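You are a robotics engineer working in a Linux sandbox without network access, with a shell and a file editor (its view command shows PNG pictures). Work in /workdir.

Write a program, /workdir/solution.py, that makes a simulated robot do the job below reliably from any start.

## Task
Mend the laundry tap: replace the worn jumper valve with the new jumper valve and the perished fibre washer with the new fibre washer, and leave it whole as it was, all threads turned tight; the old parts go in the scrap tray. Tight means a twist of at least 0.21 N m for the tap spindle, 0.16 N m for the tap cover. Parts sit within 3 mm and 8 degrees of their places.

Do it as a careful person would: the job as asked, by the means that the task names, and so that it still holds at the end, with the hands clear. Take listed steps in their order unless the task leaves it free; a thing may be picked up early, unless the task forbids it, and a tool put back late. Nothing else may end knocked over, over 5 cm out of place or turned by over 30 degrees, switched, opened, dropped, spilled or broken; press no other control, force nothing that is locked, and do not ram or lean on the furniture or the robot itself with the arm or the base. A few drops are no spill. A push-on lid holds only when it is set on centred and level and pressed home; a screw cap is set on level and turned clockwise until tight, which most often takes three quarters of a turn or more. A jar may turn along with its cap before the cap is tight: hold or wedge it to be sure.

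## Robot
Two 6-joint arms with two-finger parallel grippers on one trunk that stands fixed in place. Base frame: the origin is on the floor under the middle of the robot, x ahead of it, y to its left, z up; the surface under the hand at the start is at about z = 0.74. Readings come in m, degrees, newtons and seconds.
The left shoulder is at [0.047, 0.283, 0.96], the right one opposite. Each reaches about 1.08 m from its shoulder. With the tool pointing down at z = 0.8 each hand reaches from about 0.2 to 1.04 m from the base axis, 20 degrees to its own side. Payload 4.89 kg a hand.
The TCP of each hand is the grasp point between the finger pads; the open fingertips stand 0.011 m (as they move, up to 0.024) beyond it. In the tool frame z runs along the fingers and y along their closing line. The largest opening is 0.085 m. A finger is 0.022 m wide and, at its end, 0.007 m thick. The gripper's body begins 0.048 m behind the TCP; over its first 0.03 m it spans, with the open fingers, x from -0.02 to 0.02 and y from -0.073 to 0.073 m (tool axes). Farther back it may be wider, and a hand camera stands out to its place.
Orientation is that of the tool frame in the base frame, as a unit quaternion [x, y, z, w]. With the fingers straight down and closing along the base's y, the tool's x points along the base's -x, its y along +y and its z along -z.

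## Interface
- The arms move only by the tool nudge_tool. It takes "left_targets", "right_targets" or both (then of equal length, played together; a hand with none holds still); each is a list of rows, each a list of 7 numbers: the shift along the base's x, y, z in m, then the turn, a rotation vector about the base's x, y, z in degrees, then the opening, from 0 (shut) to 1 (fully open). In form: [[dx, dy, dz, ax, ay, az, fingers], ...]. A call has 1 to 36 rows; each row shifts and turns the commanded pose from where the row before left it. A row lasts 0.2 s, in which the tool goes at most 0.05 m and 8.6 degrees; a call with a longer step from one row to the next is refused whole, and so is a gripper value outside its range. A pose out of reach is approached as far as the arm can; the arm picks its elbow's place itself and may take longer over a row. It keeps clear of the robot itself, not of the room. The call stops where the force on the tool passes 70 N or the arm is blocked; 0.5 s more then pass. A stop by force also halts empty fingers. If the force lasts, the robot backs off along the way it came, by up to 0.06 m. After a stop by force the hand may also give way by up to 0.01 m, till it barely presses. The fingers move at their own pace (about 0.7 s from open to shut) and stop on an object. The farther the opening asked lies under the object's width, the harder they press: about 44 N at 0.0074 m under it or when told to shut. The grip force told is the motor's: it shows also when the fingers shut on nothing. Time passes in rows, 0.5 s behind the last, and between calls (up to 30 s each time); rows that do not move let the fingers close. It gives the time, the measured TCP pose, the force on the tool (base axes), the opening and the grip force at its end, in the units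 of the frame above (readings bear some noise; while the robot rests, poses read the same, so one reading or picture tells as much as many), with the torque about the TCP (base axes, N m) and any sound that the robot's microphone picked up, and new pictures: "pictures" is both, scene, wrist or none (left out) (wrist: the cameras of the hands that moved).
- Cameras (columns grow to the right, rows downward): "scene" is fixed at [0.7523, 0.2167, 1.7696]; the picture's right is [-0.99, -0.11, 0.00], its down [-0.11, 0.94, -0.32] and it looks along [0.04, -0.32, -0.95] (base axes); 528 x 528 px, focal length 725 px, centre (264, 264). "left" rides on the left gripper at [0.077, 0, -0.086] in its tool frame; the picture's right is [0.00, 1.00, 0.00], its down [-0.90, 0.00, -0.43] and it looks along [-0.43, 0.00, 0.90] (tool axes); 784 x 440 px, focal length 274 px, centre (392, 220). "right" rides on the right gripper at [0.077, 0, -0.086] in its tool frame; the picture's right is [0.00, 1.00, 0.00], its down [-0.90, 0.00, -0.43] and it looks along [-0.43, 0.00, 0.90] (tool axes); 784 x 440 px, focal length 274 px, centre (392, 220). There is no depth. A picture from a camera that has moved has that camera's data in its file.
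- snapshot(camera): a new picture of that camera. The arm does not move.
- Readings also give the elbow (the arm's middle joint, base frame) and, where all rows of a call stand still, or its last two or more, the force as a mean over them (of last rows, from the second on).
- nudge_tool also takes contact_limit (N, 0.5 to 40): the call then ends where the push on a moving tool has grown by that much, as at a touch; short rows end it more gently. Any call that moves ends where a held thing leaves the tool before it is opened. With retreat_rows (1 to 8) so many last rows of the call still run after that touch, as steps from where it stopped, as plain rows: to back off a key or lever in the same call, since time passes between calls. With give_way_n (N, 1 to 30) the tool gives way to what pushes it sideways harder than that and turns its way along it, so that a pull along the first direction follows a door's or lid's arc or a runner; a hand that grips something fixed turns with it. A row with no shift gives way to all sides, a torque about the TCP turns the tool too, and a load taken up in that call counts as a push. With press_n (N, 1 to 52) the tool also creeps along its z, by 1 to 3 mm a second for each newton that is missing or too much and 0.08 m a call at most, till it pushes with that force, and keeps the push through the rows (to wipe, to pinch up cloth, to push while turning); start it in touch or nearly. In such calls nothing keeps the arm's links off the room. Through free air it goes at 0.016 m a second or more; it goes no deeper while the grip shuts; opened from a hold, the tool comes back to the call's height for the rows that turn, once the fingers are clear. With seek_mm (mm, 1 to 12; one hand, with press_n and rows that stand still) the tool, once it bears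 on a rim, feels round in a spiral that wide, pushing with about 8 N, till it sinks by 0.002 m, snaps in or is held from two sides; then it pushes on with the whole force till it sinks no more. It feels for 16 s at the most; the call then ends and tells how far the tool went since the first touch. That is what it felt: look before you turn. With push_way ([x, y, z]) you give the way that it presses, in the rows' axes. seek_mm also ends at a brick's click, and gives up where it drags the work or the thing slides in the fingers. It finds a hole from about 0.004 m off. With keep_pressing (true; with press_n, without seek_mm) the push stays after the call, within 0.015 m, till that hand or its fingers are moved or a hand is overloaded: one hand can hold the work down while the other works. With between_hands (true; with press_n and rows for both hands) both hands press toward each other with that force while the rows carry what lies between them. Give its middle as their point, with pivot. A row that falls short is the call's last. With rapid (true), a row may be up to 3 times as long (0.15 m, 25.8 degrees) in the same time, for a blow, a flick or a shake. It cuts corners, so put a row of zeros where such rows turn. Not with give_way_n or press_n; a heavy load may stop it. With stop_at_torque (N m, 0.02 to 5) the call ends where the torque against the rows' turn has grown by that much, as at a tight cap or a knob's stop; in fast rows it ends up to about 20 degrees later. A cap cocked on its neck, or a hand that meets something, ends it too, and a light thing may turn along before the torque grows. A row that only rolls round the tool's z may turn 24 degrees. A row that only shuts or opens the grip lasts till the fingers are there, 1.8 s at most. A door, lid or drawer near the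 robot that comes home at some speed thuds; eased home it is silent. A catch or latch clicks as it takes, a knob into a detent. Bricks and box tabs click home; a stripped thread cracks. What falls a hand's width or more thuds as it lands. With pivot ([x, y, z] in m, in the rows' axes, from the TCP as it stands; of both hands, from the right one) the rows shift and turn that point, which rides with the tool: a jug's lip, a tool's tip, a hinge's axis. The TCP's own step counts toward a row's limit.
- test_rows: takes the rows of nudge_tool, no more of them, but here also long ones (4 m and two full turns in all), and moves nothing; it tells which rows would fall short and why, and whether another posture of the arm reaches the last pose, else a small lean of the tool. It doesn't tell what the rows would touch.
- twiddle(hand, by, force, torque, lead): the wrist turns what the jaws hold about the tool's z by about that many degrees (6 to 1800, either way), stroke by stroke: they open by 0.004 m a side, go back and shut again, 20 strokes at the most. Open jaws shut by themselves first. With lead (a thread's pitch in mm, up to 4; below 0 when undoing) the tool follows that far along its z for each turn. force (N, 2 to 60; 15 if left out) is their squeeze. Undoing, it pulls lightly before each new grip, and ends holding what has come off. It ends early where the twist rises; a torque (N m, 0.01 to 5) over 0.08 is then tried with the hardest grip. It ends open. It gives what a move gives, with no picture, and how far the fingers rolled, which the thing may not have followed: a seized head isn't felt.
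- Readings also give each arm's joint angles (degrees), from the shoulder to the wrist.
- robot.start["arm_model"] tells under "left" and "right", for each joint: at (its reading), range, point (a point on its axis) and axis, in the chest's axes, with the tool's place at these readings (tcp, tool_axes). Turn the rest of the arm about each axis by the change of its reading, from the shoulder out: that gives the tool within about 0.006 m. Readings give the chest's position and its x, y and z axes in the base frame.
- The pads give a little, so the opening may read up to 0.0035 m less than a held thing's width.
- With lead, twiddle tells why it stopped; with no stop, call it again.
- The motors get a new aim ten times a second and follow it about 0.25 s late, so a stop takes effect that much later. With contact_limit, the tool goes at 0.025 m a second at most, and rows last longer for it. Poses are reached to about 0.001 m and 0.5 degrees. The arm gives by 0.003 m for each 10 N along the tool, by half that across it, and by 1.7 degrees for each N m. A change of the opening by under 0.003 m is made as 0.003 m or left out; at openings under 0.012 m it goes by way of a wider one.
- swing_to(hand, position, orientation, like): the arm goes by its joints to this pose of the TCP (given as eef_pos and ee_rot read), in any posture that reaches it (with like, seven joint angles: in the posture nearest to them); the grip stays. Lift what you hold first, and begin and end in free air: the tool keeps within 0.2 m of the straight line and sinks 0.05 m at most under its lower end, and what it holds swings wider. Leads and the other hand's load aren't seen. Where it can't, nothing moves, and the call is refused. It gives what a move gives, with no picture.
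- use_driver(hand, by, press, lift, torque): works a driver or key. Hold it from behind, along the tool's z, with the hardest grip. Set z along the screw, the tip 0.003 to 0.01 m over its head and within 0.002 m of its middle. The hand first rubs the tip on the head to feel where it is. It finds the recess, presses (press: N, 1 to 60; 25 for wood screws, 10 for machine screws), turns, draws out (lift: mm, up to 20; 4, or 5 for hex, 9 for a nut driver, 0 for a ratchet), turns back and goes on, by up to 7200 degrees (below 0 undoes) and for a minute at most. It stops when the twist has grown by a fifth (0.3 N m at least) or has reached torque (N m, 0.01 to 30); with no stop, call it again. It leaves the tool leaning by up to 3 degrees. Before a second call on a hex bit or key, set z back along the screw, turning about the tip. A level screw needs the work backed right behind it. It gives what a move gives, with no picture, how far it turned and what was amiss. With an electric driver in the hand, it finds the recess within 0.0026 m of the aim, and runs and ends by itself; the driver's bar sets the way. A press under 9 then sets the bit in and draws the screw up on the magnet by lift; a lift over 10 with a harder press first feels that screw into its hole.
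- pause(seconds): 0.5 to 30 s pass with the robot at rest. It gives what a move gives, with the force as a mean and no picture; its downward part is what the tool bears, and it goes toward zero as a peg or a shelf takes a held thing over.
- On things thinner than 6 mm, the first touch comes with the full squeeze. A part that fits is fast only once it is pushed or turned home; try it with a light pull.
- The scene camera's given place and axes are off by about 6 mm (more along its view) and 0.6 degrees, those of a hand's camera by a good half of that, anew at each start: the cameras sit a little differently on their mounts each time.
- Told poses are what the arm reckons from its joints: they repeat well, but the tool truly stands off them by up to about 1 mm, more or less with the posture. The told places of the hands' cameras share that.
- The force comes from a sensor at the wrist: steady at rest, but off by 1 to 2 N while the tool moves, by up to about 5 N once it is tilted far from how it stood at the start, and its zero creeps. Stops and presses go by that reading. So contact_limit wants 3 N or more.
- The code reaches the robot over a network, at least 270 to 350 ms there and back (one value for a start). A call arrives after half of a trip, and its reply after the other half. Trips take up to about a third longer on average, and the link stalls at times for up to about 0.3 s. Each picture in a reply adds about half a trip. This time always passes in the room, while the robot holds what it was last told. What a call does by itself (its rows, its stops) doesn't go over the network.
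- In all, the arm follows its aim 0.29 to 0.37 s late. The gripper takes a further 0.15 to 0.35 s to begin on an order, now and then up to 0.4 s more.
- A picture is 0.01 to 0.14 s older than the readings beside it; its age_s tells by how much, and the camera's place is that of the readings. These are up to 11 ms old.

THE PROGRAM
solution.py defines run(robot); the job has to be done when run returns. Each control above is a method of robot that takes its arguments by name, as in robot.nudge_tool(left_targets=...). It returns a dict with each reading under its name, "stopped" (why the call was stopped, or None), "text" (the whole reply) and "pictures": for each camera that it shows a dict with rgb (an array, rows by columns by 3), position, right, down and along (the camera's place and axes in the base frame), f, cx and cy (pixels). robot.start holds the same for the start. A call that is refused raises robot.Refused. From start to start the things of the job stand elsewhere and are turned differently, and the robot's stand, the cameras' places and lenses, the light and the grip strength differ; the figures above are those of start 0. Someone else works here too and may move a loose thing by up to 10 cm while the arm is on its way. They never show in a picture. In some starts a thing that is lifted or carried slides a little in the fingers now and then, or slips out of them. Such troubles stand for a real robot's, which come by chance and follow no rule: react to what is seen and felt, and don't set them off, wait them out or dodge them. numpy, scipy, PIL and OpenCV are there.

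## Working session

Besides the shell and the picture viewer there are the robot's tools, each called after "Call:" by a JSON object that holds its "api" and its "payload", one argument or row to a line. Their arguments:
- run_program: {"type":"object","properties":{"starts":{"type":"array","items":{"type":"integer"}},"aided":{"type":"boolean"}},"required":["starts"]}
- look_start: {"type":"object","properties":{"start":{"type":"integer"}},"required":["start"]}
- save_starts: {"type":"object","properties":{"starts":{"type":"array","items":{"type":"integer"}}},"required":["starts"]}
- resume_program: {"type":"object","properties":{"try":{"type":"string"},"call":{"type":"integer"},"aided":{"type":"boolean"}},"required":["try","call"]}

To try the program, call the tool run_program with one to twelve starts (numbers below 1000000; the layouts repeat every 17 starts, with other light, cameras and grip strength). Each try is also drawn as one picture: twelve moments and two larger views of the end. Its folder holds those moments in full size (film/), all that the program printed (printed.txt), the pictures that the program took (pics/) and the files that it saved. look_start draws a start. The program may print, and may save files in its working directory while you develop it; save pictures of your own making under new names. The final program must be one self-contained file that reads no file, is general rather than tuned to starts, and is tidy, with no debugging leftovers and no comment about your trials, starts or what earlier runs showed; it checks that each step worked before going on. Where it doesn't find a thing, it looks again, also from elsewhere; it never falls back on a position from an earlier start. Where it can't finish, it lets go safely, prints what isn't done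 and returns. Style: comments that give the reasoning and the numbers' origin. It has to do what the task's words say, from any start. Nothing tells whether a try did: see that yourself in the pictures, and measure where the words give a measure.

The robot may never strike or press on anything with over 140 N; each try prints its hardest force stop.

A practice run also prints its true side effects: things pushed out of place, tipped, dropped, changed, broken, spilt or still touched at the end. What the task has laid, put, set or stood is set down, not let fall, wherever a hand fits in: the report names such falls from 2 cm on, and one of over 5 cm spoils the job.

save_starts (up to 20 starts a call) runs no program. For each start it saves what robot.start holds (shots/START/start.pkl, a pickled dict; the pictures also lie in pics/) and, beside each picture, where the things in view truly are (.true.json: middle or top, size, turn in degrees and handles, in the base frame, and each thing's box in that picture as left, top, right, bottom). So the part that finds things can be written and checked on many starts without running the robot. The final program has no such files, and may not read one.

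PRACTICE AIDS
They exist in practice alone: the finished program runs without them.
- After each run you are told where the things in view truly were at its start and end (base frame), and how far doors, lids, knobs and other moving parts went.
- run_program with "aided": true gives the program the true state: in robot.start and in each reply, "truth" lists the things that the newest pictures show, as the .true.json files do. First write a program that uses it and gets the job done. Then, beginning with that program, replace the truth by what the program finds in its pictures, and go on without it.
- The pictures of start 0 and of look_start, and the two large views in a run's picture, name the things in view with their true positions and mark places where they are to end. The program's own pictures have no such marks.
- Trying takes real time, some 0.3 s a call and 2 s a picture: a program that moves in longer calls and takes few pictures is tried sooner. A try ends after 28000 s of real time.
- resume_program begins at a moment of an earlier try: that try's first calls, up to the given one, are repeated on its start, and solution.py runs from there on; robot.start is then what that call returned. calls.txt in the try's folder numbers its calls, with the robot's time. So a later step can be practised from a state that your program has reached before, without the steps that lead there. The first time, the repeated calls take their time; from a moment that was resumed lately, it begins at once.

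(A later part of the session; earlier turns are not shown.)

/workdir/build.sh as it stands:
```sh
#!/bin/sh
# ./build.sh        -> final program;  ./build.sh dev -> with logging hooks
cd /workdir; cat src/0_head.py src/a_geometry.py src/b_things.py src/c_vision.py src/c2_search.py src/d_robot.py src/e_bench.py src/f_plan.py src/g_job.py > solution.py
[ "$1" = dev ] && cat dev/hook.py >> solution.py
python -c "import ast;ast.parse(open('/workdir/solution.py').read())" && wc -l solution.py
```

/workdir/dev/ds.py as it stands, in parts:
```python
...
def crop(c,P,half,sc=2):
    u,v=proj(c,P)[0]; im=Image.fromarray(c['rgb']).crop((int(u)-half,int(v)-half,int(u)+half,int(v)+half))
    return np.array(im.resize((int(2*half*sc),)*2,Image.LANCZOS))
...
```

Call:
{"api": "run_program", "payload": {
  "starts": [600,601,602,603,604,605,606,607,608,609,610,611],
  "aided": false
}}

```text
start 600: the program ran to its end; ended at 1096 s after 544 calls; force stops 0; side effects: none; picture: runs/045_start600/film.png
truly, at the start (base frame, m): jumper valve middle [0.666, -0.131, 0.767], turned -4.0 degrees; fibre washer middle [0.555, -0.068, 0.76], turned -180.0 degrees; cross handle middle [0.82, -0.118, 0.875], turned -180.0 degrees; tap spindle middle [0.82, -0.118, 0.858], turned -180.0 degrees; tap cover middle [0.82, -0.118, 0.838], turned 180.0 degrees; tap button middle [0.82, -0.118, 0.891], turned -180.0 degrees; tap scrap top [0.645, -0.246, 0.753], turned 117.0 degrees; tap leaflet middle [0.825, -0.443, 0.873], turned 176.0 degrees; scrap tray middle [0.645, -0.246, 0.76], turned 117.0 degrees
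truly, at the end (base frame, m): jumper valve middle [0.821, -0.118, 0.833], turned -4.0 degrees; fibre washer middle [0.821, -0.118, 0.831], turned 178.0 degrees; cross handle middle [0.821, -0.118, 0.875], turned -180.0 degrees; tap cover middle [0.82, -0.118, 0.838], turned -115.0 degrees; tap button middle [0.82, -0.118, 0.891], turned -179.0 degrees; worn jumper valve middle [0.671, -0.233, 0.771], turned 179.0 degrees; perished fibre washer middle [0.635, -0.252, 0.754], turned 165.0 degrees; tap scrap top [0.645, -0.246, 0.753], turned 117.0 degrees; scrap tray middle [0.645, -0.246, 0.76], turned 117.0 degrees; tap leaflet middle [0.825, -0.443, 0.873], turned 176.0 degrees; tap body middle [0.839, -0.118, 0.79], turned 180.0 degrees; tap board middle [0.82, -0.143, 0.753], turned 180.0 degrees; apricot towel middle [0.364, -0.12, 0.759], its own corners [[0.454, -0.034, 0.747], [0.271, -0.038, 0.747], [0.283, -0.215, 0.792], [0.456, -0.222, 0.747]], 30% lying open; towel basket middle [0.365, -0.128, 0.757], turned -180.0 degrees
The tap is mended.

start 601: the program ran to its end; ended at 1055 s after 545 calls; force stops 0; side effects: none; picture: runs/045_start601/film.png
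truly, at the start (base frame, m): jumper valve middle [0.845, -0.26, 0.767], turned -13.0 degrees; fibre washer middle [0.555, -0.118, 0.76], turned -180.0 degrees; cross handle middle [0.82, -0.168, 0.875], turned -180.0 degrees; tap cover middle [0.82, -0.168, 0.838], turned 180.0 degrees; tap button middle [0.82, -0.168, 0.891], turned -180.0 degrees; tap scrap top [0.603, -0.268, 0.753], turned 31.0 degrees; tap leaflet middle [0.809, -0.512, 0.873], turned 172.0 degrees; scrap tray middle [0.603, -0.268, 0.76], turned 31.0 degrees
truly, at the end (base frame, m): fibre washer middle [0.821, -0.168, 0.831], turned 180.0 degrees; cross handle middle [0.821, -0.168, 0.875], turned -180.0 degrees; tap spindle middle [0.82, -0.168, 0.858], turned -125.0 degrees; tap cover middle [0.82, -0.168, 0.838], turned -121.0 degrees; tap button middle [0.82, -0.168, 0.891], turned -179.0 degrees; worn jumper valve middle [0.589, -0.241, 0.771], turned -179.0 degrees; perished fibre washer middle [0.61, -0.278, 0.754], turned 166.0 degrees; tap scrap top [0.603, -0.268, 0.753], turned 31.0 degrees; scrap tray middle [0.603, -0.268, 0.76], turned 31.0 degrees; tap body middle [0.839, -0.168, 0.79], turned -180.0 degrees; tap board middle [0.82, -0.193, 0.753], turned 180.0 degrees; apricot towel middle [0.364, -0.17, 0.759], its own corners [[0.454, -0.084, 0.747], [0.271, -0.088, 0.747], [0.283, -0.265, 0.792], [0.456, -0.272, 0.747]], 30% lying open; towel basket middle [0.365, -0.178, 0.757], turned -180.0 degrees; tap leaflet middle [0.809, -0.512, 0.873], turned 172.0 degrees
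The tap is mended.

start 602: the program ran to its end; ended at 1095 s after 569 calls; force stops 0; side effects: none; picture: runs/045_start602/film.png
truly, at the start (base frame, m): jumper valve middle [0.567, -0.299, 0.767], turned -126.0 degrees; fibre washer middle [0.555, -0.168, 0.76], turned -180.0 degrees; cross handle middle [0.82, -0.218, 0.875], turned -180.0 degrees; tap cover middle [0.82, -0.218, 0.838], turned 180.0 degrees; tap button middle [0.82, -0.218, 0.891], turned -180.0 degrees; tap scrap top [0.654, -0.24, 0.753], turned -7.0 degrees; apricot towel middle [0.364, -0.22, 0.759], its own corners [[0.454, -0.134, 0.747], [0.271, -0.138, 0.747], [0.283, -0.315, 0.792], [0.456, -0.322, 0.747]], 30% lying open; towel basket middle [0.365, -0.228, 0.757], turned -180.0 degrees; scrap tray middle [0.654, -0.24, 0.76], turned -7.0 degrees; tap leaflet middle [0.779, -0.597, 0.873], turned -166.0 degrees
truly, at the end (base frame, m): jumper valve middle [0.82, -0.218, 0.833], turned -127.0 degrees; fibre washer middle [0.82, -0.218, 0.831], turned 155.0 degrees; cross handle middle [0.82, -0.218, 0.875], turned 180.0 degrees; tap cover middle [0.82, -0.218, 0.838], turned -127.0 degrees; tap button middle [0.82, -0.218, 0.891], turned 180.0 degrees; worn jumper valve middle [0.658, -0.21, 0.771], turned 179.0 degrees; perished fibre washer middle [0.653, -0.252, 0.754], turned 135.0 degrees; tap scrap top [0.654, -0.24, 0.753], turned -7.0 degrees; scrap tray middle [0.654, -0.24, 0.76], turned -7.0 degrees; tap body middle [0.839, -0.218, 0.79], turned 180.0 degrees; tap board middle [0.82, -0.243, 0.753], turned 180.0 degrees; apricot towel middle [0.364, -0.22, 0.759], its own corners [[0.454, -0.134, 0.747], [0.271, -0.138, 0.747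], [0.283, -0.315, 0.792], [0.456, -0.322, 0.747]], 30% lying open; towel basket middle [0.365, -0.228, 0.757], turned -180.0 degrees; tap leaflet middle [0.779, -0.597, 0.873], turned -166.0 degrees
The tap is mended.

start 603: the program ran to its end; ended at 1025 s after 559 calls; force stops 0; side effects: none; picture: runs/045_start603/film.png
truly, at the start (base frame, m): jumper valve middle [0.774, -0.243, 0.767], turned -109.0 degrees; fibre washer middle [0.555, -0.068, 0.76], turned -180.0 degrees; cross handle middle [0.82, -0.118, 0.875], turned -180.0 degrees; tap cover middle [0.82, -0.118, 0.838], turned 180.0 degrees; tap button middle [0.82, -0.118, 0.891], turned -180.0 degrees; tap scrap top [0.613, -0.231, 0.753], turned 91.0 degrees; apricot towel middle [0.364, -0.12, 0.759], its own corners [[0.454, -0.034, 0.747], [0.271, -0.038, 0.747], [0.283, -0.215, 0.792], [0.456, -0.222, 0.747]], 30% lying open; tap leaflet middle [0.755, -0.495, 0.873], turned -166.0 degrees; towel basket middle [0.365, -0.128, 0.757], turned -180.0 degrees
truly, at the end (base frame, m): jumper valve middle [0.82, -0.118, 0.833], turned -109.0 degrees; fibre washer middle [0.821, -0.118, 0.831], turned 180.0 degrees; cross handle middle [0.821, -0.118, 0.875], turned -180.0 degrees; tap spindle middle [0.82, -0.118, 0.858], turned -125.0 degrees; tap cover middle [0.82, -0.118, 0.838], turned -122.0 degrees; tap button middle [0.82, -0.118, 0.891], turned 180.0 degrees; worn jumper valve middle [0.643, -0.23, 0.771], turned 180.0 degrees; perished fibre washer middle [0.602, -0.231, 0.754], turned 135.0 degrees; tap scrap top [0.613, -0.231, 0.753], turned 91.0 degrees; scrap tray middle [0.613, -0.231, 0.76], turned 91.0 degrees; tap leaflet middle [0.755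, -0.495, 0.873], turned -166.0 degrees; tap body middle [0.839, -0.118, 0.79], turned 180.0 degrees; tap board middle [0.82, -0.143, 0.753], turned 180.0 degrees; apricot towel middle [0.364, -0.12, 0.759], its own corners [[0.454, -0.034, 0.747], [0.271, -0.038, 0.747], [0.283, -0.215, 0.792], [0.456, -0.222, 0.747]], 30% lying open; towel basket middle [0.365, -0.128, 0.757], turned -180.0 degrees
The tap is mended.

start 604: the program ran to its end; ended at 1200 s after 645 calls; force stops 0; side effects: none; picture: runs/045_start604/film.png
truly, at the start (base frame, m): jumper valve middle [0.688, -0.369, 0.746], turned -163.0 degrees; fibre washer middle [0.555, -0.118, 0.76], turned 180.0 degrees; cross handle middle [0.82, -0.168, 0.875], turned -180.0 degrees; tap spindle middle [0.82, -0.168, 0.858], turned -180.0 degrees; tap cover middle [0.82, -0.168, 0.838], turned 180.0 degrees; tap button middle [0.82, -0.168, 0.891], turned -180.0 degrees; tap scrap top [0.558, -0.248, 0.753], turned 180.0 degrees; tap leaflet middle [0.85, -0.515, 0.873], turned -169.0 degrees; scrap tray middle [0.558, -0.248, 0.76], turned 180.0 degrees
truly, at the end (base frame, m): jumper valve middle [0.821, -0.167, 0.833], turned -55.0 degrees; fibre washer middle [0.821, -0.168, 0.831], turned 179.0 degrees; cross handle middle [0.821, -0.167, 0.875], turned 180.0 degrees; tap spindle middle [0.82, -0.168, 0.858], turned -125.0 degrees; tap cover middle [0.82, -0.168, 0.838], turned -121.0 degrees; tap button middle [0.82, -0.168, 0.891], turned -179.0 degrees; worn jumper valve middle [0.558, -0.218, 0.771], turned -180.0 degrees; perished fibre washer middle [0.559, -0.259, 0.754], turned 135.0 degrees; tap scrap top [0.558, -0.248, 0.753], turned 180.0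 degrees; scrap tray middle [0.558, -0.248, 0.76], turned 180.0 degrees; apricot towel middle [0.364, -0.17, 0.759], its own corners [[0.454, -0.084, 0.747], [0.271, -0.088, 0.747], [0.283, -0.265, 0.792], [0.456, -0.272, 0.747]], 30% lying open; towel basket middle [0.365, -0.178, 0.757], turned -180.0 degrees; tap body middle [0.839, -0.168, 0.79], turned 180.0 degrees; tap board middle [0.82, -0.193, 0.753], turned 180.0 degrees; tap leaflet middle [0.85, -0.515, 0.873], turned -169.0 degrees
The tap is mended.

start 605: the program ran to its end; ended at 1129 s after 570 calls; force stops 0; side effects: none; picture: runs/045_start605/film.png
truly, at the start (base frame, m): jumper valve middle [0.685, -0.264, 0.767], turned 49.0 degrees; fibre washer middle [0.555, -0.118, 0.76], turned -180.0 degrees; cross handle middle [0.82, -0.168, 0.875], turned -180.0 degrees; tap cover middle [0.82, -0.168, 0.838], turned 180.0 degrees; tap button middle [0.82, -0.168, 0.891], turned -180.0 degrees; tap scrap top [0.558, -0.248, 0.753], turned 180.0 degrees; tap leaflet middle [0.703, -0.526, 0.873], turned -178.0 degrees; scrap tray middle [0.558, -0.248, 0.76], turned 180.0 degrees
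truly, at the end (base frame, m): jumper valve middle [0.821, -0.169, 0.833], turned 50.0 degrees; fibre washer middle [0.82, -0.169, 0.831], turned 180.0 degrees; cross handle middle [0.82, -0.169, 0.875], turned -180.0 degrees; tap cover middle [0.82, -0.168, 0.838], turned -120.0 degrees; tap button middle [0.82, -0.168, 0.891], turned 180.0 degrees; worn jumper valve middle [0.558, -0.218, 0.771], turned 179.0 degrees; perished fibre washer middle [0.559, -0.261, 0.754], turned 135.0 degrees; tap scrap top [0.558, -0.248, 0.753], turned 180.0 degrees; scrap tray middle [0.558, -0.248, 0.76], turned 180.0 degrees; apricot towel middle [0.364, -0.17, 0.759], its own corners [[0.454, -0.084, 0.747], [0.271, -0.088, 0.747], [0.283, -0.265, 0.792], [0.456, -0.272, 0.747]], 30% lying open; towel basket middle [0.365, -0.178, 0.757], turned -180.0 degrees; tap body middle [0.839, -0.168, 0.79], turned 180.0 degrees; tap board middle [0.82, -0.193, 0.753], turned 180.0 degrees; tap leaflet middle [0.703, -0.526, 0.873], turned -178.0 degrees
The tap is mended.

start 606: the program ran to its end; ended at 1183 s after 597 calls; force stops 0; side effects: none; picture: runs/045_start606/film.png
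truly, at the start (base frame, m): jumper valve middle [0.566, -0.011, 0.767], turned -72.0 degrees; fibre washer middle [0.555, -0.068, 0.76], turned -180.0 degrees; cross handle middle [0.82, -0.118, 0.875], turned -180.0 degrees; tap cover middle [0.82, -0.118, 0.838], turned 180.0 degrees; tap button middle [0.82, -0.118, 0.891], turned -180.0 degrees; tap scrap top [0.558, -0.198, 0.753], turned 180.0 degrees; tap leaflet middle [0.714, -0.429, 0.873], turned 172.0 degrees; scrap tray middle [0.558, -0.198, 0.76], turned 180.0 degrees; apricot towel middle [0.364, -0.12, 0.759], its own corners [[0.454, -0.034, 0.747], [0.271, -0.038, 0.747], [0.283, -0.215, 0.792], [0.456, -0.222, 0.747]], 30% lying open; towel basket middle [0.365, -0.128, 0.757], turned -180.0 degrees
truly, at the end (base frame, m): jumper valve middle [0.82, -0.118, 0.833], turned -72.0 degrees; fibre washer middle [0.82, -0.118, 0.831], turned 180.0 degrees; cross handle middle [0.82, -0.118, 0.875], turned -180.0 degrees; tap cover middle [0.82, -0.118, 0.838], turned -126.0 degrees; tap button middle [0.82, -0.118, 0.891], turned -179.0 degrees; worn jumper valve middle [0.558, -0.168, 0.771], turned 178.0 degrees; perished fibre washer middle [0.559, -0.21, 0.754], turned 140.0 degrees; tap scrap top [0.558, -0.198, 0.753], turned 180.0 degrees; scrap tray middle [0.558, -0.198, 0.76], turned 180.0 degrees; apricot towel middle [0.364, -0.12, 0.759], its own corners [[0.454, -0.034, 0.747], [0.271, -0.038, 0.747], [0.283, -0.215, 0.792], [0.456, -0.222, 0.747]], 30% lying open; towel basket middle [0.365, -0.128, 0.757], turned -180.0 degrees; tap leaflet middle [0.714, -0.429, 0.873], turned 172.0 degrees; tap body middle [0.839, -0.118, 0.79], turned 180.0 degrees; tap board middle [0.82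, -0.143, 0.753], turned 180.0 degrees
Setback: the fingers didn't close on the worn jumper valve
The tap is mended.

start 607: the program ran to its end; ended at 1129 s after 575 calls; force stops 0; side effects: none; picture: runs/045_start607/film.png
truly, at the start (base frame, m): jumper valve middle [0.758, -0.198, 0.767], turned -165.0 degrees; fibre washer middle [0.555, -0.068, 0.76], turned -180.0 degrees; cross handle middle [0.82, -0.118, 0.875], turned -180.0 degrees; tap cover middle [0.82, -0.118, 0.838], turned 180.0 degrees; tap button middle [0.82, -0.118, 0.891], turned -180.0 degrees; tap scrap top [0.572, -0.183, 0.753], turned -169.0 degrees; tap leaflet middle [0.719, -0.455, 0.873], turned 171.0 degrees; scrap tray middle [0.572, -0.183, 0.76], turned -169.0 degrees
truly, at the end (base frame, m): jumper valve middle [0.821, -0.118, 0.833], turned -165.0 degrees; fibre washer middle [0.821, -0.118, 0.831], turned -179.0 degrees; cross handle middle [0.821, -0.118, 0.875], turned -180.0 degrees; tap cover middle [0.82, -0.118, 0.838], turned -123.0 degrees; tap button middle [0.82, -0.118, 0.891], turned -180.0 degrees; worn jumper valve middle [0.567, -0.153, 0.771], turned 171.0 degrees; perished fibre washer middle [0.575, -0.195, 0.754], turned 133.0 degrees; tap scrap top [0.572, -0.183, 0.753], turned -169.0 degrees; scrap tray middle [0.572, -0.183, 0.76], turned -169.0 degrees; apricot towel middle [0.364, -0.12, 0.759], its own corners [[0.454, -0.034, 0.747], [0.271, -0.038, 0.747], [0.283, -0.215, 0.792], [0.456, -0.222, 0.747]], 30% lying open; towel basket middle [0.365, -0.128, 0.757], turned -180.0 degrees; tap body middle [0.839, -0.118, 0.79], turned -180.0 degrees; tap board middle [0.82, -0.143, 0.753], turned 180.0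 degrees; tap leaflet middle [0.719, -0.455, 0.873], turned 171.0 degrees
The tap is mended.

start 608: the program ran to its end; ended at 1100 s after 569 calls; force stops 0; side effects: none; picture: runs/045_start608/film.png
truly, at the start (base frame, m): jumper valve middle [0.664, -0.269, 0.767], turned 139.0 degrees; fibre washer middle [0.555, -0.068, 0.76], turned -180.0 degrees; cross handle middle [0.82, -0.118, 0.875], turned -180.0 degrees; tap cover middle [0.82, -0.118, 0.838], turned 180.0 degrees; tap button middle [0.82, -0.118, 0.891], turned -180.0 degrees; tap scrap top [0.658, -0.107, 0.753], turned -89.0 degrees; tap leaflet middle [0.696, -0.467, 0.873], turned -178.0 degrees
truly, at the end (base frame, m): jumper valve middle [0.82, -0.119, 0.833], turned 139.0 degrees; fibre washer middle [0.82, -0.118, 0.831], turned -179.0 degrees; cross handle middle [0.82, -0.118, 0.875], turned -180.0 degrees; tap cover middle [0.82, -0.118, 0.838], turned -122.0 degrees; tap button middle [0.82, -0.118, 0.891], turned 180.0 degrees; worn jumper valve middle [0.689, -0.105, 0.771], turned 179.0 degrees; perished fibre washer middle [0.647, -0.107, 0.754], turned 135.0 degrees; tap scrap top [0.658, -0.107, 0.753], turned -89.0 degrees; scrap tray middle [0.658, -0.107, 0.76], turned -89.0 degrees; tap body middle [0.839, -0.118, 0.79], turned 180.0 degrees; tap board middle [0.82, -0.143, 0.753], turned 180.0 degrees; tap leaflet middle [0.696, -0.467, 0.873], turned -178.0 degrees; apricot towel middle [0.364, -0.12, 0.759], its own corners [[0.454, -0.034, 0.747], [0.271, -0.038, 0.747], [0.283, -0.215, 0.792], [0.456, -0.222, 0.747]], 30% lying open; towel basket middle [0.365, -0.128, 0.757], turned -180.0 degrees
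The tap is mended.

start 609: the program ran to its end; ended at 1072 s after 545 calls; force stops 0; side effects: none; picture: runs/045_start609/film.png
truly, at the start (base frame, m): jumper valve middle [0.621, -0.112, 0.767], turned -74.0 degrees; fibre washer middle [0.555, -0.068, 0.76], turned -180.0 degrees; cross handle middle [0.82, -0.118, 0.875], turned -180.0 degrees; tap cover middle [0.82, -0.118, 0.838], turned 180.0 degrees; tap button middle [0.82, -0.118, 0.891], turned -180.0 degrees; tap scrap top [0.642, -0.252, 0.753], turned 81.0 degrees; scrap tray middle [0.642, -0.252, 0.76], turned 81.0 degrees; apricot towel middle [0.364, -0.12, 0.759], its own corners [[0.454, -0.034, 0.747], [0.271, -0.038, 0.747], [0.283, -0.215, 0.792], [0.456, -0.222, 0.747]], 30% lying open
truly, at the end (base frame, m): jumper valve middle [0.82, -0.118, 0.833], turned -73.0 degrees; fibre washer middle [0.821, -0.118, 0.831], turned 179.0 degrees; cross handle middle [0.82, -0.118, 0.875], turned -179.0 degrees; tap cover middle [0.821, -0.118, 0.838], turned -122.0 degrees; tap button middle [0.821, -0.118, 0.891], turned -180.0 degrees; worn jumper valve middle [0.613, -0.247, 0.771], turned 180.0 degrees; perished fibre washer middle [0.653, -0.254, 0.754], turned -150.0 degrees; tap scrap top [0.642, -0.252, 0.753], turned 81.0 degrees; scrap tray middle [0.642, -0.252, 0.76], turned 81.0 degrees; tap leaflet middle [0.756, -0.473, 0.873], turned -175.0 degrees; tap body middle [0.839, -0.118, 0.79], turned 180.0 degrees; tap board middle [0.82, -0.143, 0.753], turned 180.0 degrees; apricot towel middle [0.364, -0.12, 0.759], its own corners [[0.454, -0.034, 0.747], [0.271, -0.038, 0.747], [0.283, -0.215, 0.792], [0.456, -0.222, 0.747]], 30% lying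 open; towel basket middle [0.365, -0.128, 0.757], turned -180.0 degrees
The tap is mended.

start 610: the program ran to its end; ended at 1122 s after 562 calls; force stops 0; side effects: none; picture: runs/045_start610/film.png
truly, at the start (base frame, m): jumper valve middle [0.481, -0.162, 0.757], turned 99.0 degrees; fibre washer middle [0.555, -0.118, 0.76], turned -180.0 degrees; cross handle middle [0.82, -0.168, 0.875], turned -180.0 degrees; tap spindle middle [0.82, -0.168, 0.858], turned -180.0 degrees; tap cover middle [0.82, -0.168, 0.838], turned 180.0 degrees; tap button middle [0.82, -0.168, 0.891], turned -180.0 degrees; tap scrap top [0.592, -0.3, 0.753], turned 89.0 degrees; tap leaflet middle [0.785, -0.515, 0.873], turned -180.0 degrees; scrap tray middle [0.592, -0.3, 0.76], turned 89.0 degrees
truly, at the end (base frame, m): jumper valve middle [0.819, -0.168, 0.833], turned 45.0 degrees; fibre washer middle [0.821, -0.168, 0.831], turned 179.0 degrees; cross handle middle [0.821, -0.168, 0.875], turned 180.0 degrees; tap spindle middle [0.82, -0.168, 0.858], turned -124.0 degrees; tap cover middle [0.82, -0.168, 0.838], turned -117.0 degrees; tap button middle [0.82, -0.168, 0.891], turned -179.0 degrees; worn jumper valve middle [0.622, -0.3, 0.771], turned 180.0 degrees; perished fibre washer middle [0.58, -0.299, 0.754], turned 146.0 degrees; tap scrap top [0.592, -0.3, 0.753], turned 89.0 degrees; scrap tray middle [0.592, -0.3, 0.76], turned 89.0 degrees; tap leaflet middle [0.785, -0.515, 0.873], turned -180.0 degrees; tap body middle [0.839, -0.168, 0.79], turned -180.0 degrees; tap board middle [0.82, -0.193, 0.753], turned 180.0 degrees; apricot towel middle [0.364, -0.17, 0.759], its own corners [[0.454, -0.084, 0.747],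 [0.27, -0.088, 0.747], [0.283, -0.265, 0.792], [0.456, -0.272, 0.747]], 30% lying open; towel basket middle [0.365, -0.178, 0.757], turned -180.0 degrees
The tap is mended.

start 611: the program ran to its end; ended at 1169 s after 568 calls; force stops 0; side effects: none; picture: runs/045_start611/film.png
truly, at the start (base frame, m): jumper valve middle [0.646, -0.131, 0.767], turned -80.0 degrees; fibre washer middle [0.555, -0.068, 0.76], turned -180.0 degrees; cross handle middle [0.82, -0.118, 0.875], turned -180.0 degrees; tap cover middle [0.82, -0.118, 0.838], turned 180.0 degrees; tap button middle [0.82, -0.118, 0.891], turned -180.0 degrees; tap scrap top [0.564, -0.242, 0.753], turned -153.0 degrees
truly, at the end (base frame, m): jumper valve middle [0.82, -0.118, 0.833], turned -77.0 degrees; fibre washer middle [0.82, -0.118, 0.831], turned -180.0 degrees; cross handle middle [0.82, -0.118, 0.875], turned -179.0 degrees; tap spindle middle [0.82, -0.118, 0.858], turned -124.0 degrees; tap cover middle [0.82, -0.118, 0.838], turned -122.0 degrees; tap button middle [0.82, -0.118, 0.891], turned 180.0 degrees; worn jumper valve middle [0.551, -0.214, 0.771], turned -179.0 degrees; perished fibre washer middle [0.569, -0.253, 0.754], turned 165.0 degrees; tap scrap top [0.564, -0.242, 0.753], turned -153.0 degrees; scrap tray middle [0.564, -0.242, 0.76], turned -153.0 degrees; apricot towel middle [0.364, -0.12, 0.759], its own corners [[0.454, -0.034, 0.747], [0.271, -0.038, 0.747], [0.283, -0.215, 0.792], [0.456, -0.222, 0.747]], 30% lying open; towel basket middle [0.365, -0.128, 0.757], turned -180.0 degrees; tap body middle [0.839, -0.118, 0.79], turned 180.0 degrees; tap board middle [0.82, -0.143, 0.753], turned 180.0 degrees; tap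 leaflet middle [0.913, -0.4, 0.873], turned -180.0 degrees
The tap is mended.
```

View /workdir/runs/045_start606/film.png

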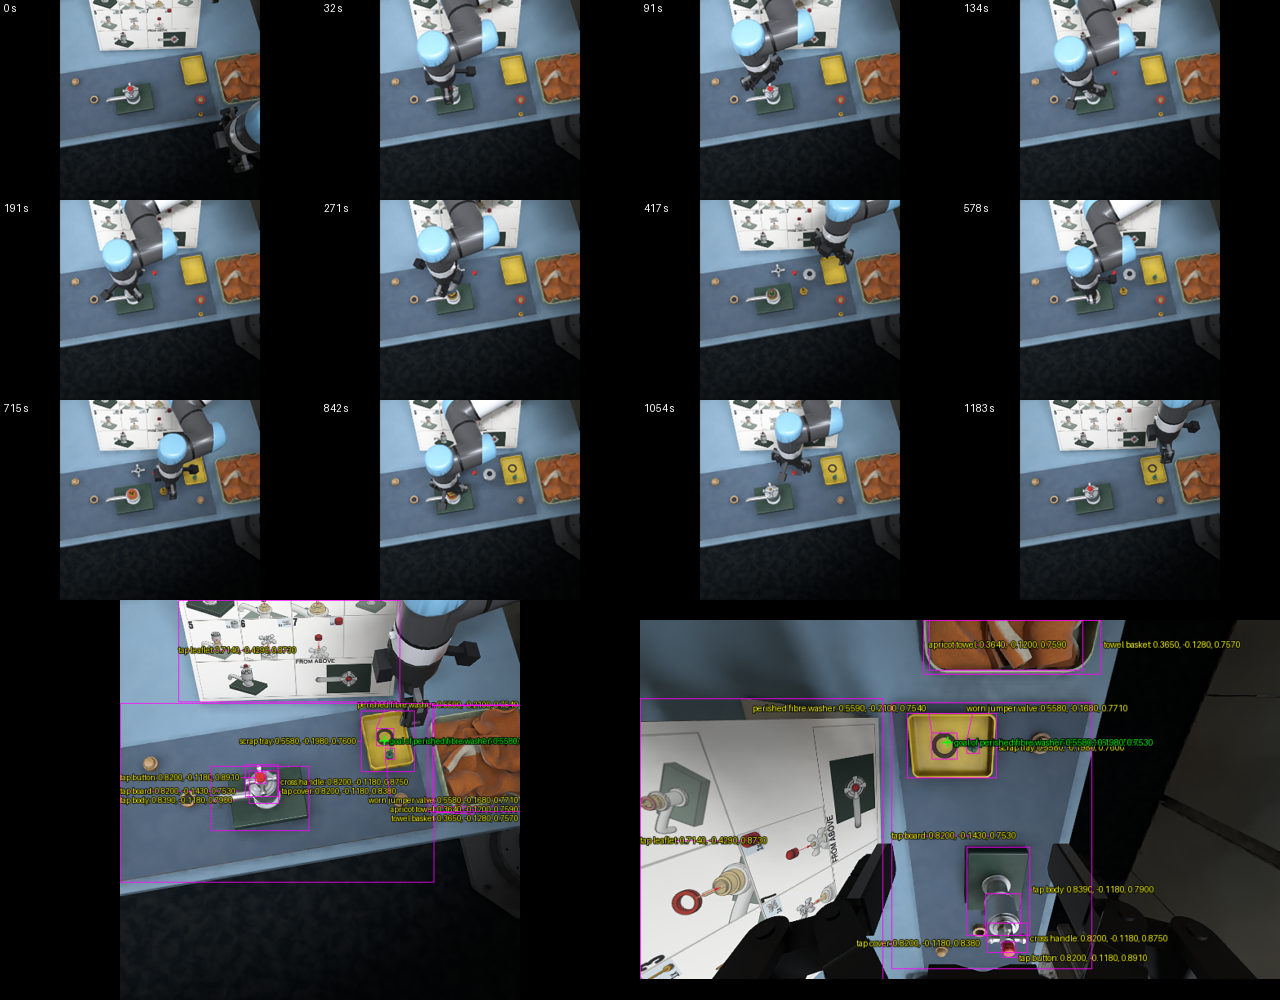

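```bash
cd /workdir; ls runs/045_start606/pics | wc -l; ls runs/045_start606/pics | sed -n '1,400p' | grep png | tr '\n' ' '; echo; awk '$2>400 && $2<600' runs/045_start606/calls.txt | grep -v nudge | tr '\n' ';'
```

```text
320
000_left.png 000_right.png 000_scene.png 002_scene.png 006_right.png 008_right.png 011_right.png 013_right.png 016_right.png 018_right.png 021_right.png 023_right.png 026_right.png 028_right.png 031_right.png 033_right.png 036_right.png 038_right.png 041_right.png 047_right.png 049_right.png 052_right.png 055_right.png 057_right.png 060_right.png 062_right.png 082_right.png 084_right.png 086_right.png 089_right.png 091_right.png 093_right.png 096_right.png 108_right.png 110_right.png 113_right.png 115_right.png 117_right.png 120_right.png 122_right.png 171_right.png 174_right.png 176_right.png 178_right.png 180_right.png 182_right.png 185_right.png 227_right.png 230_right.png 232_right.png 234_right.png 236_right.png 238_right.png 240_right.png 243_right.png 245_right.png 247_right.png 249_right.png 251_right.png 253_right.png 255_right.png 258_right.png 260_right.png 262_right.png 264_right.png 266_right.png 268_right.png 270_right.png 282_right.png 284_right.png 287_right.png 289_right.png 291_right.png 293_right.png 295_right.png 306_right.png 308_right.png 310_right.png 312_right.png 314_right.png 316_right.png 319_right.png 321_right.png 323_right.png 325_right.png 327_right.png 329_right.png 331_right.png 344_right.png 346_right.png 348_right.png 350_right.png 352_right.png 355_right.png 357_right.png 359_right.png 361_right.png 363_right.png 369_right.png 375_right.png 377_right.png 379_right.png 381_right.png 383_right.png 385_right.png 387_right.png 396_right.png 403_right.png 405_right.png 407_right.png 409_right.png 412_right.png 414_right.png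 416_right.png 418_right.png 420_right.png 422_right.png 424_right.png 426_right.png 428_right.png 439_right.png 477_right.png 479_right.png 481_right.png 483_right.png 485_right.png 487_right.png 489_right.png 502_right.png 546_right.png 549_right.png 551_right.png 553_right.png 555_right.png 557_right.png 559_right.png 570_right.png 575_right.png 577_right.png 579_right.png 582_right.png 584_right.png 586_right.png 588_right.png 593_right.png 621_right.png 623_right.png 625_right.png 627_right.png 629_right.png 631_right.png 633_right.png 635_right.png 637_right.png 639_right.png 641_right.png 643_right.png 645_right.png 648_right.png 650_right.png 
196 402.6 s snapshot;198 405.5 s snapshot;200 408.5 s snapshot;202 415.0 s snapshot;204 417.4 s snapshot;206 420.0 s snapshot;208 422.7 s snapshot;210 425.4 s snapshot;212 427.8 s snapshot;214 430.6 s snapshot;216 433.1 s snapshot;218 440.4 s snapshot;220 443.4 s snapshot;222 446.4 s snapshot;224 452.4 s snapshot;226 455.3 s snapshot;228 458.3 s snapshot;230 463.1 s snapshot;239 480.4 s pause;241 484.6 s snapshot;243 487.5 s snapshot;245 490.6 s snapshot;247 497.1 s snapshot;249 500.1 s snapshot;251 503.1 s snapshot;253 508.0 s snapshot;263 528.1 s snapshot;265 531.0 s snapshot;267 534.0 s snapshot;269 537.5 s snapshot;271 540.5 s snapshot;273 543.5 s snapshot;275 547.8 s snapshot;277 550.8 s snapshot;279 553.9 s snapshot;281 558.4 s snapshot;283 561.5 s snapshot;285 564.5 s snapshot;287 569.9 s snapshot;299 593.9 s snapshot;301 596.8 s snapshot;303 599.8 s snapshot;
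```

```bash
cd /workdir; python - <<'E'
from PIL import Image
import os
d='runs/045_start606/pics/'
names=['227','230','232','253','255','258','270','282','284','287','295']
W=Image.new('RGB',(4*440,3*400))
for i,n in enumerate(names):
    im=Image.open(d+n+'_right.png').convert('RGB').crop((392-110,90,392+110,290)).resize((440,400),Image.LANCZOS)
    W.paste(im,((i%4)*440,(i//4)*400))
W.save('/tmp/m606.png')
E
```

```text
(no output)
```

View /tmp/m606.png

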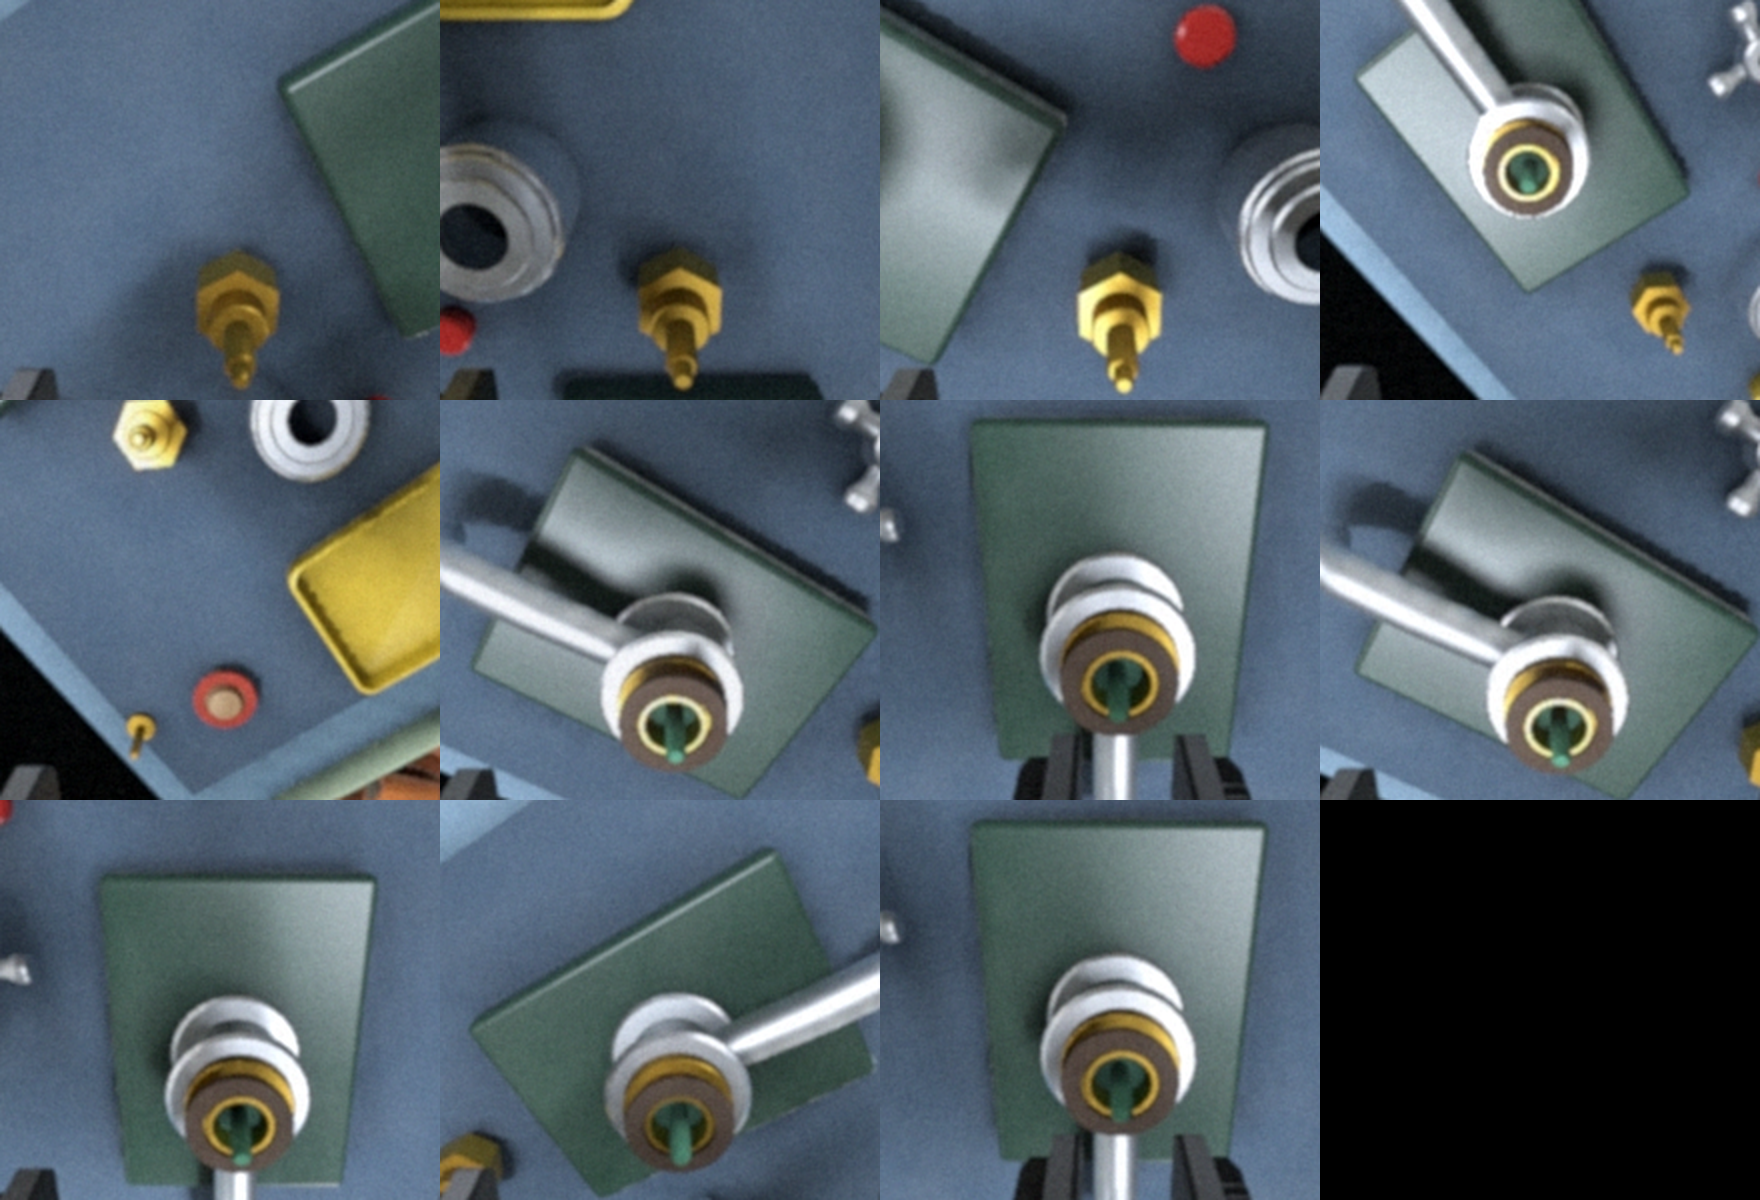

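```bash
cd /workdir; cp solution.py /tmp/final_v1.py; cp solution.py dev/final_v1.py.txt; ./build.sh dev
```

```text
1972 solution.py
```

Call:
{"api": "run_program", "payload": {
  "starts": [606],
  "aided": true
}}

```text
start 606: the program ran to its end; ended at 1111 s after 562 calls; force stops 0; side effects: none; picture: runs/046_start606/film.png
truly, at the start (base frame, m): jumper valve middle [0.566, -0.011, 0.767], turned -72.0 degrees; fibre washer middle [0.555, -0.068, 0.76], turned -180.0 degrees; cross handle middle [0.82, -0.118, 0.875], turned -180.0 degrees; tap cover middle [0.82, -0.118, 0.838], turned 180.0 degrees; tap button middle [0.82, -0.118, 0.891], turned -180.0 degrees; tap scrap top [0.558, -0.198, 0.753], turned 180.0 degrees; tap leaflet middle [0.714, -0.429, 0.873], turned 172.0 degrees; scrap tray middle [0.558, -0.198, 0.76], turned 180.0 degrees; apricot towel middle [0.364, -0.12, 0.759], its own corners [[0.454, -0.034, 0.747], [0.271, -0.038, 0.747], [0.283, -0.215, 0.792], [0.456, -0.222, 0.747]], 30% lying open; towel basket middle [0.365, -0.128, 0.757], turned -180.0 degrees
truly, at the end (base frame, m): jumper valve middle [0.82, -0.118, 0.833], turned -71.0 degrees; fibre washer middle [0.82, -0.118, 0.831], turned 180.0 degrees; cross handle middle [0.82, -0.119, 0.875], turned -180.0 degrees; tap cover middle [0.82, -0.118, 0.838], turned -117.0 degrees; tap button middle [0.82, -0.118, 0.891], turned -179.0 degrees; worn jumper valve middle [0.559, -0.167, 0.771], turned 179.0 degrees; perished fibre washer middle [0.559, -0.21, 0.754], turned 121.0 degrees; tap scrap top [0.558, -0.198, 0.753], turned 180.0 degrees; scrap tray middle [0.558, -0.198, 0.76], turned 180.0 degrees; apricot towel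 middle [0.364, -0.12, 0.759], its own corners [[0.454, -0.034, 0.747], [0.271, -0.038, 0.747], [0.283, -0.215, 0.792], [0.456, -0.222, 0.747]], 30% lying open; towel basket middle [0.365, -0.128, 0.757], turned -180.0 degrees; tap leaflet middle [0.714, -0.429, 0.873], turned 172.0 degrees; tap body middle [0.839, -0.118, 0.79], turned -180.0 degrees; tap board middle [0.82, -0.143, 0.753], turned 180.0 degrees
The tap is mended.
```

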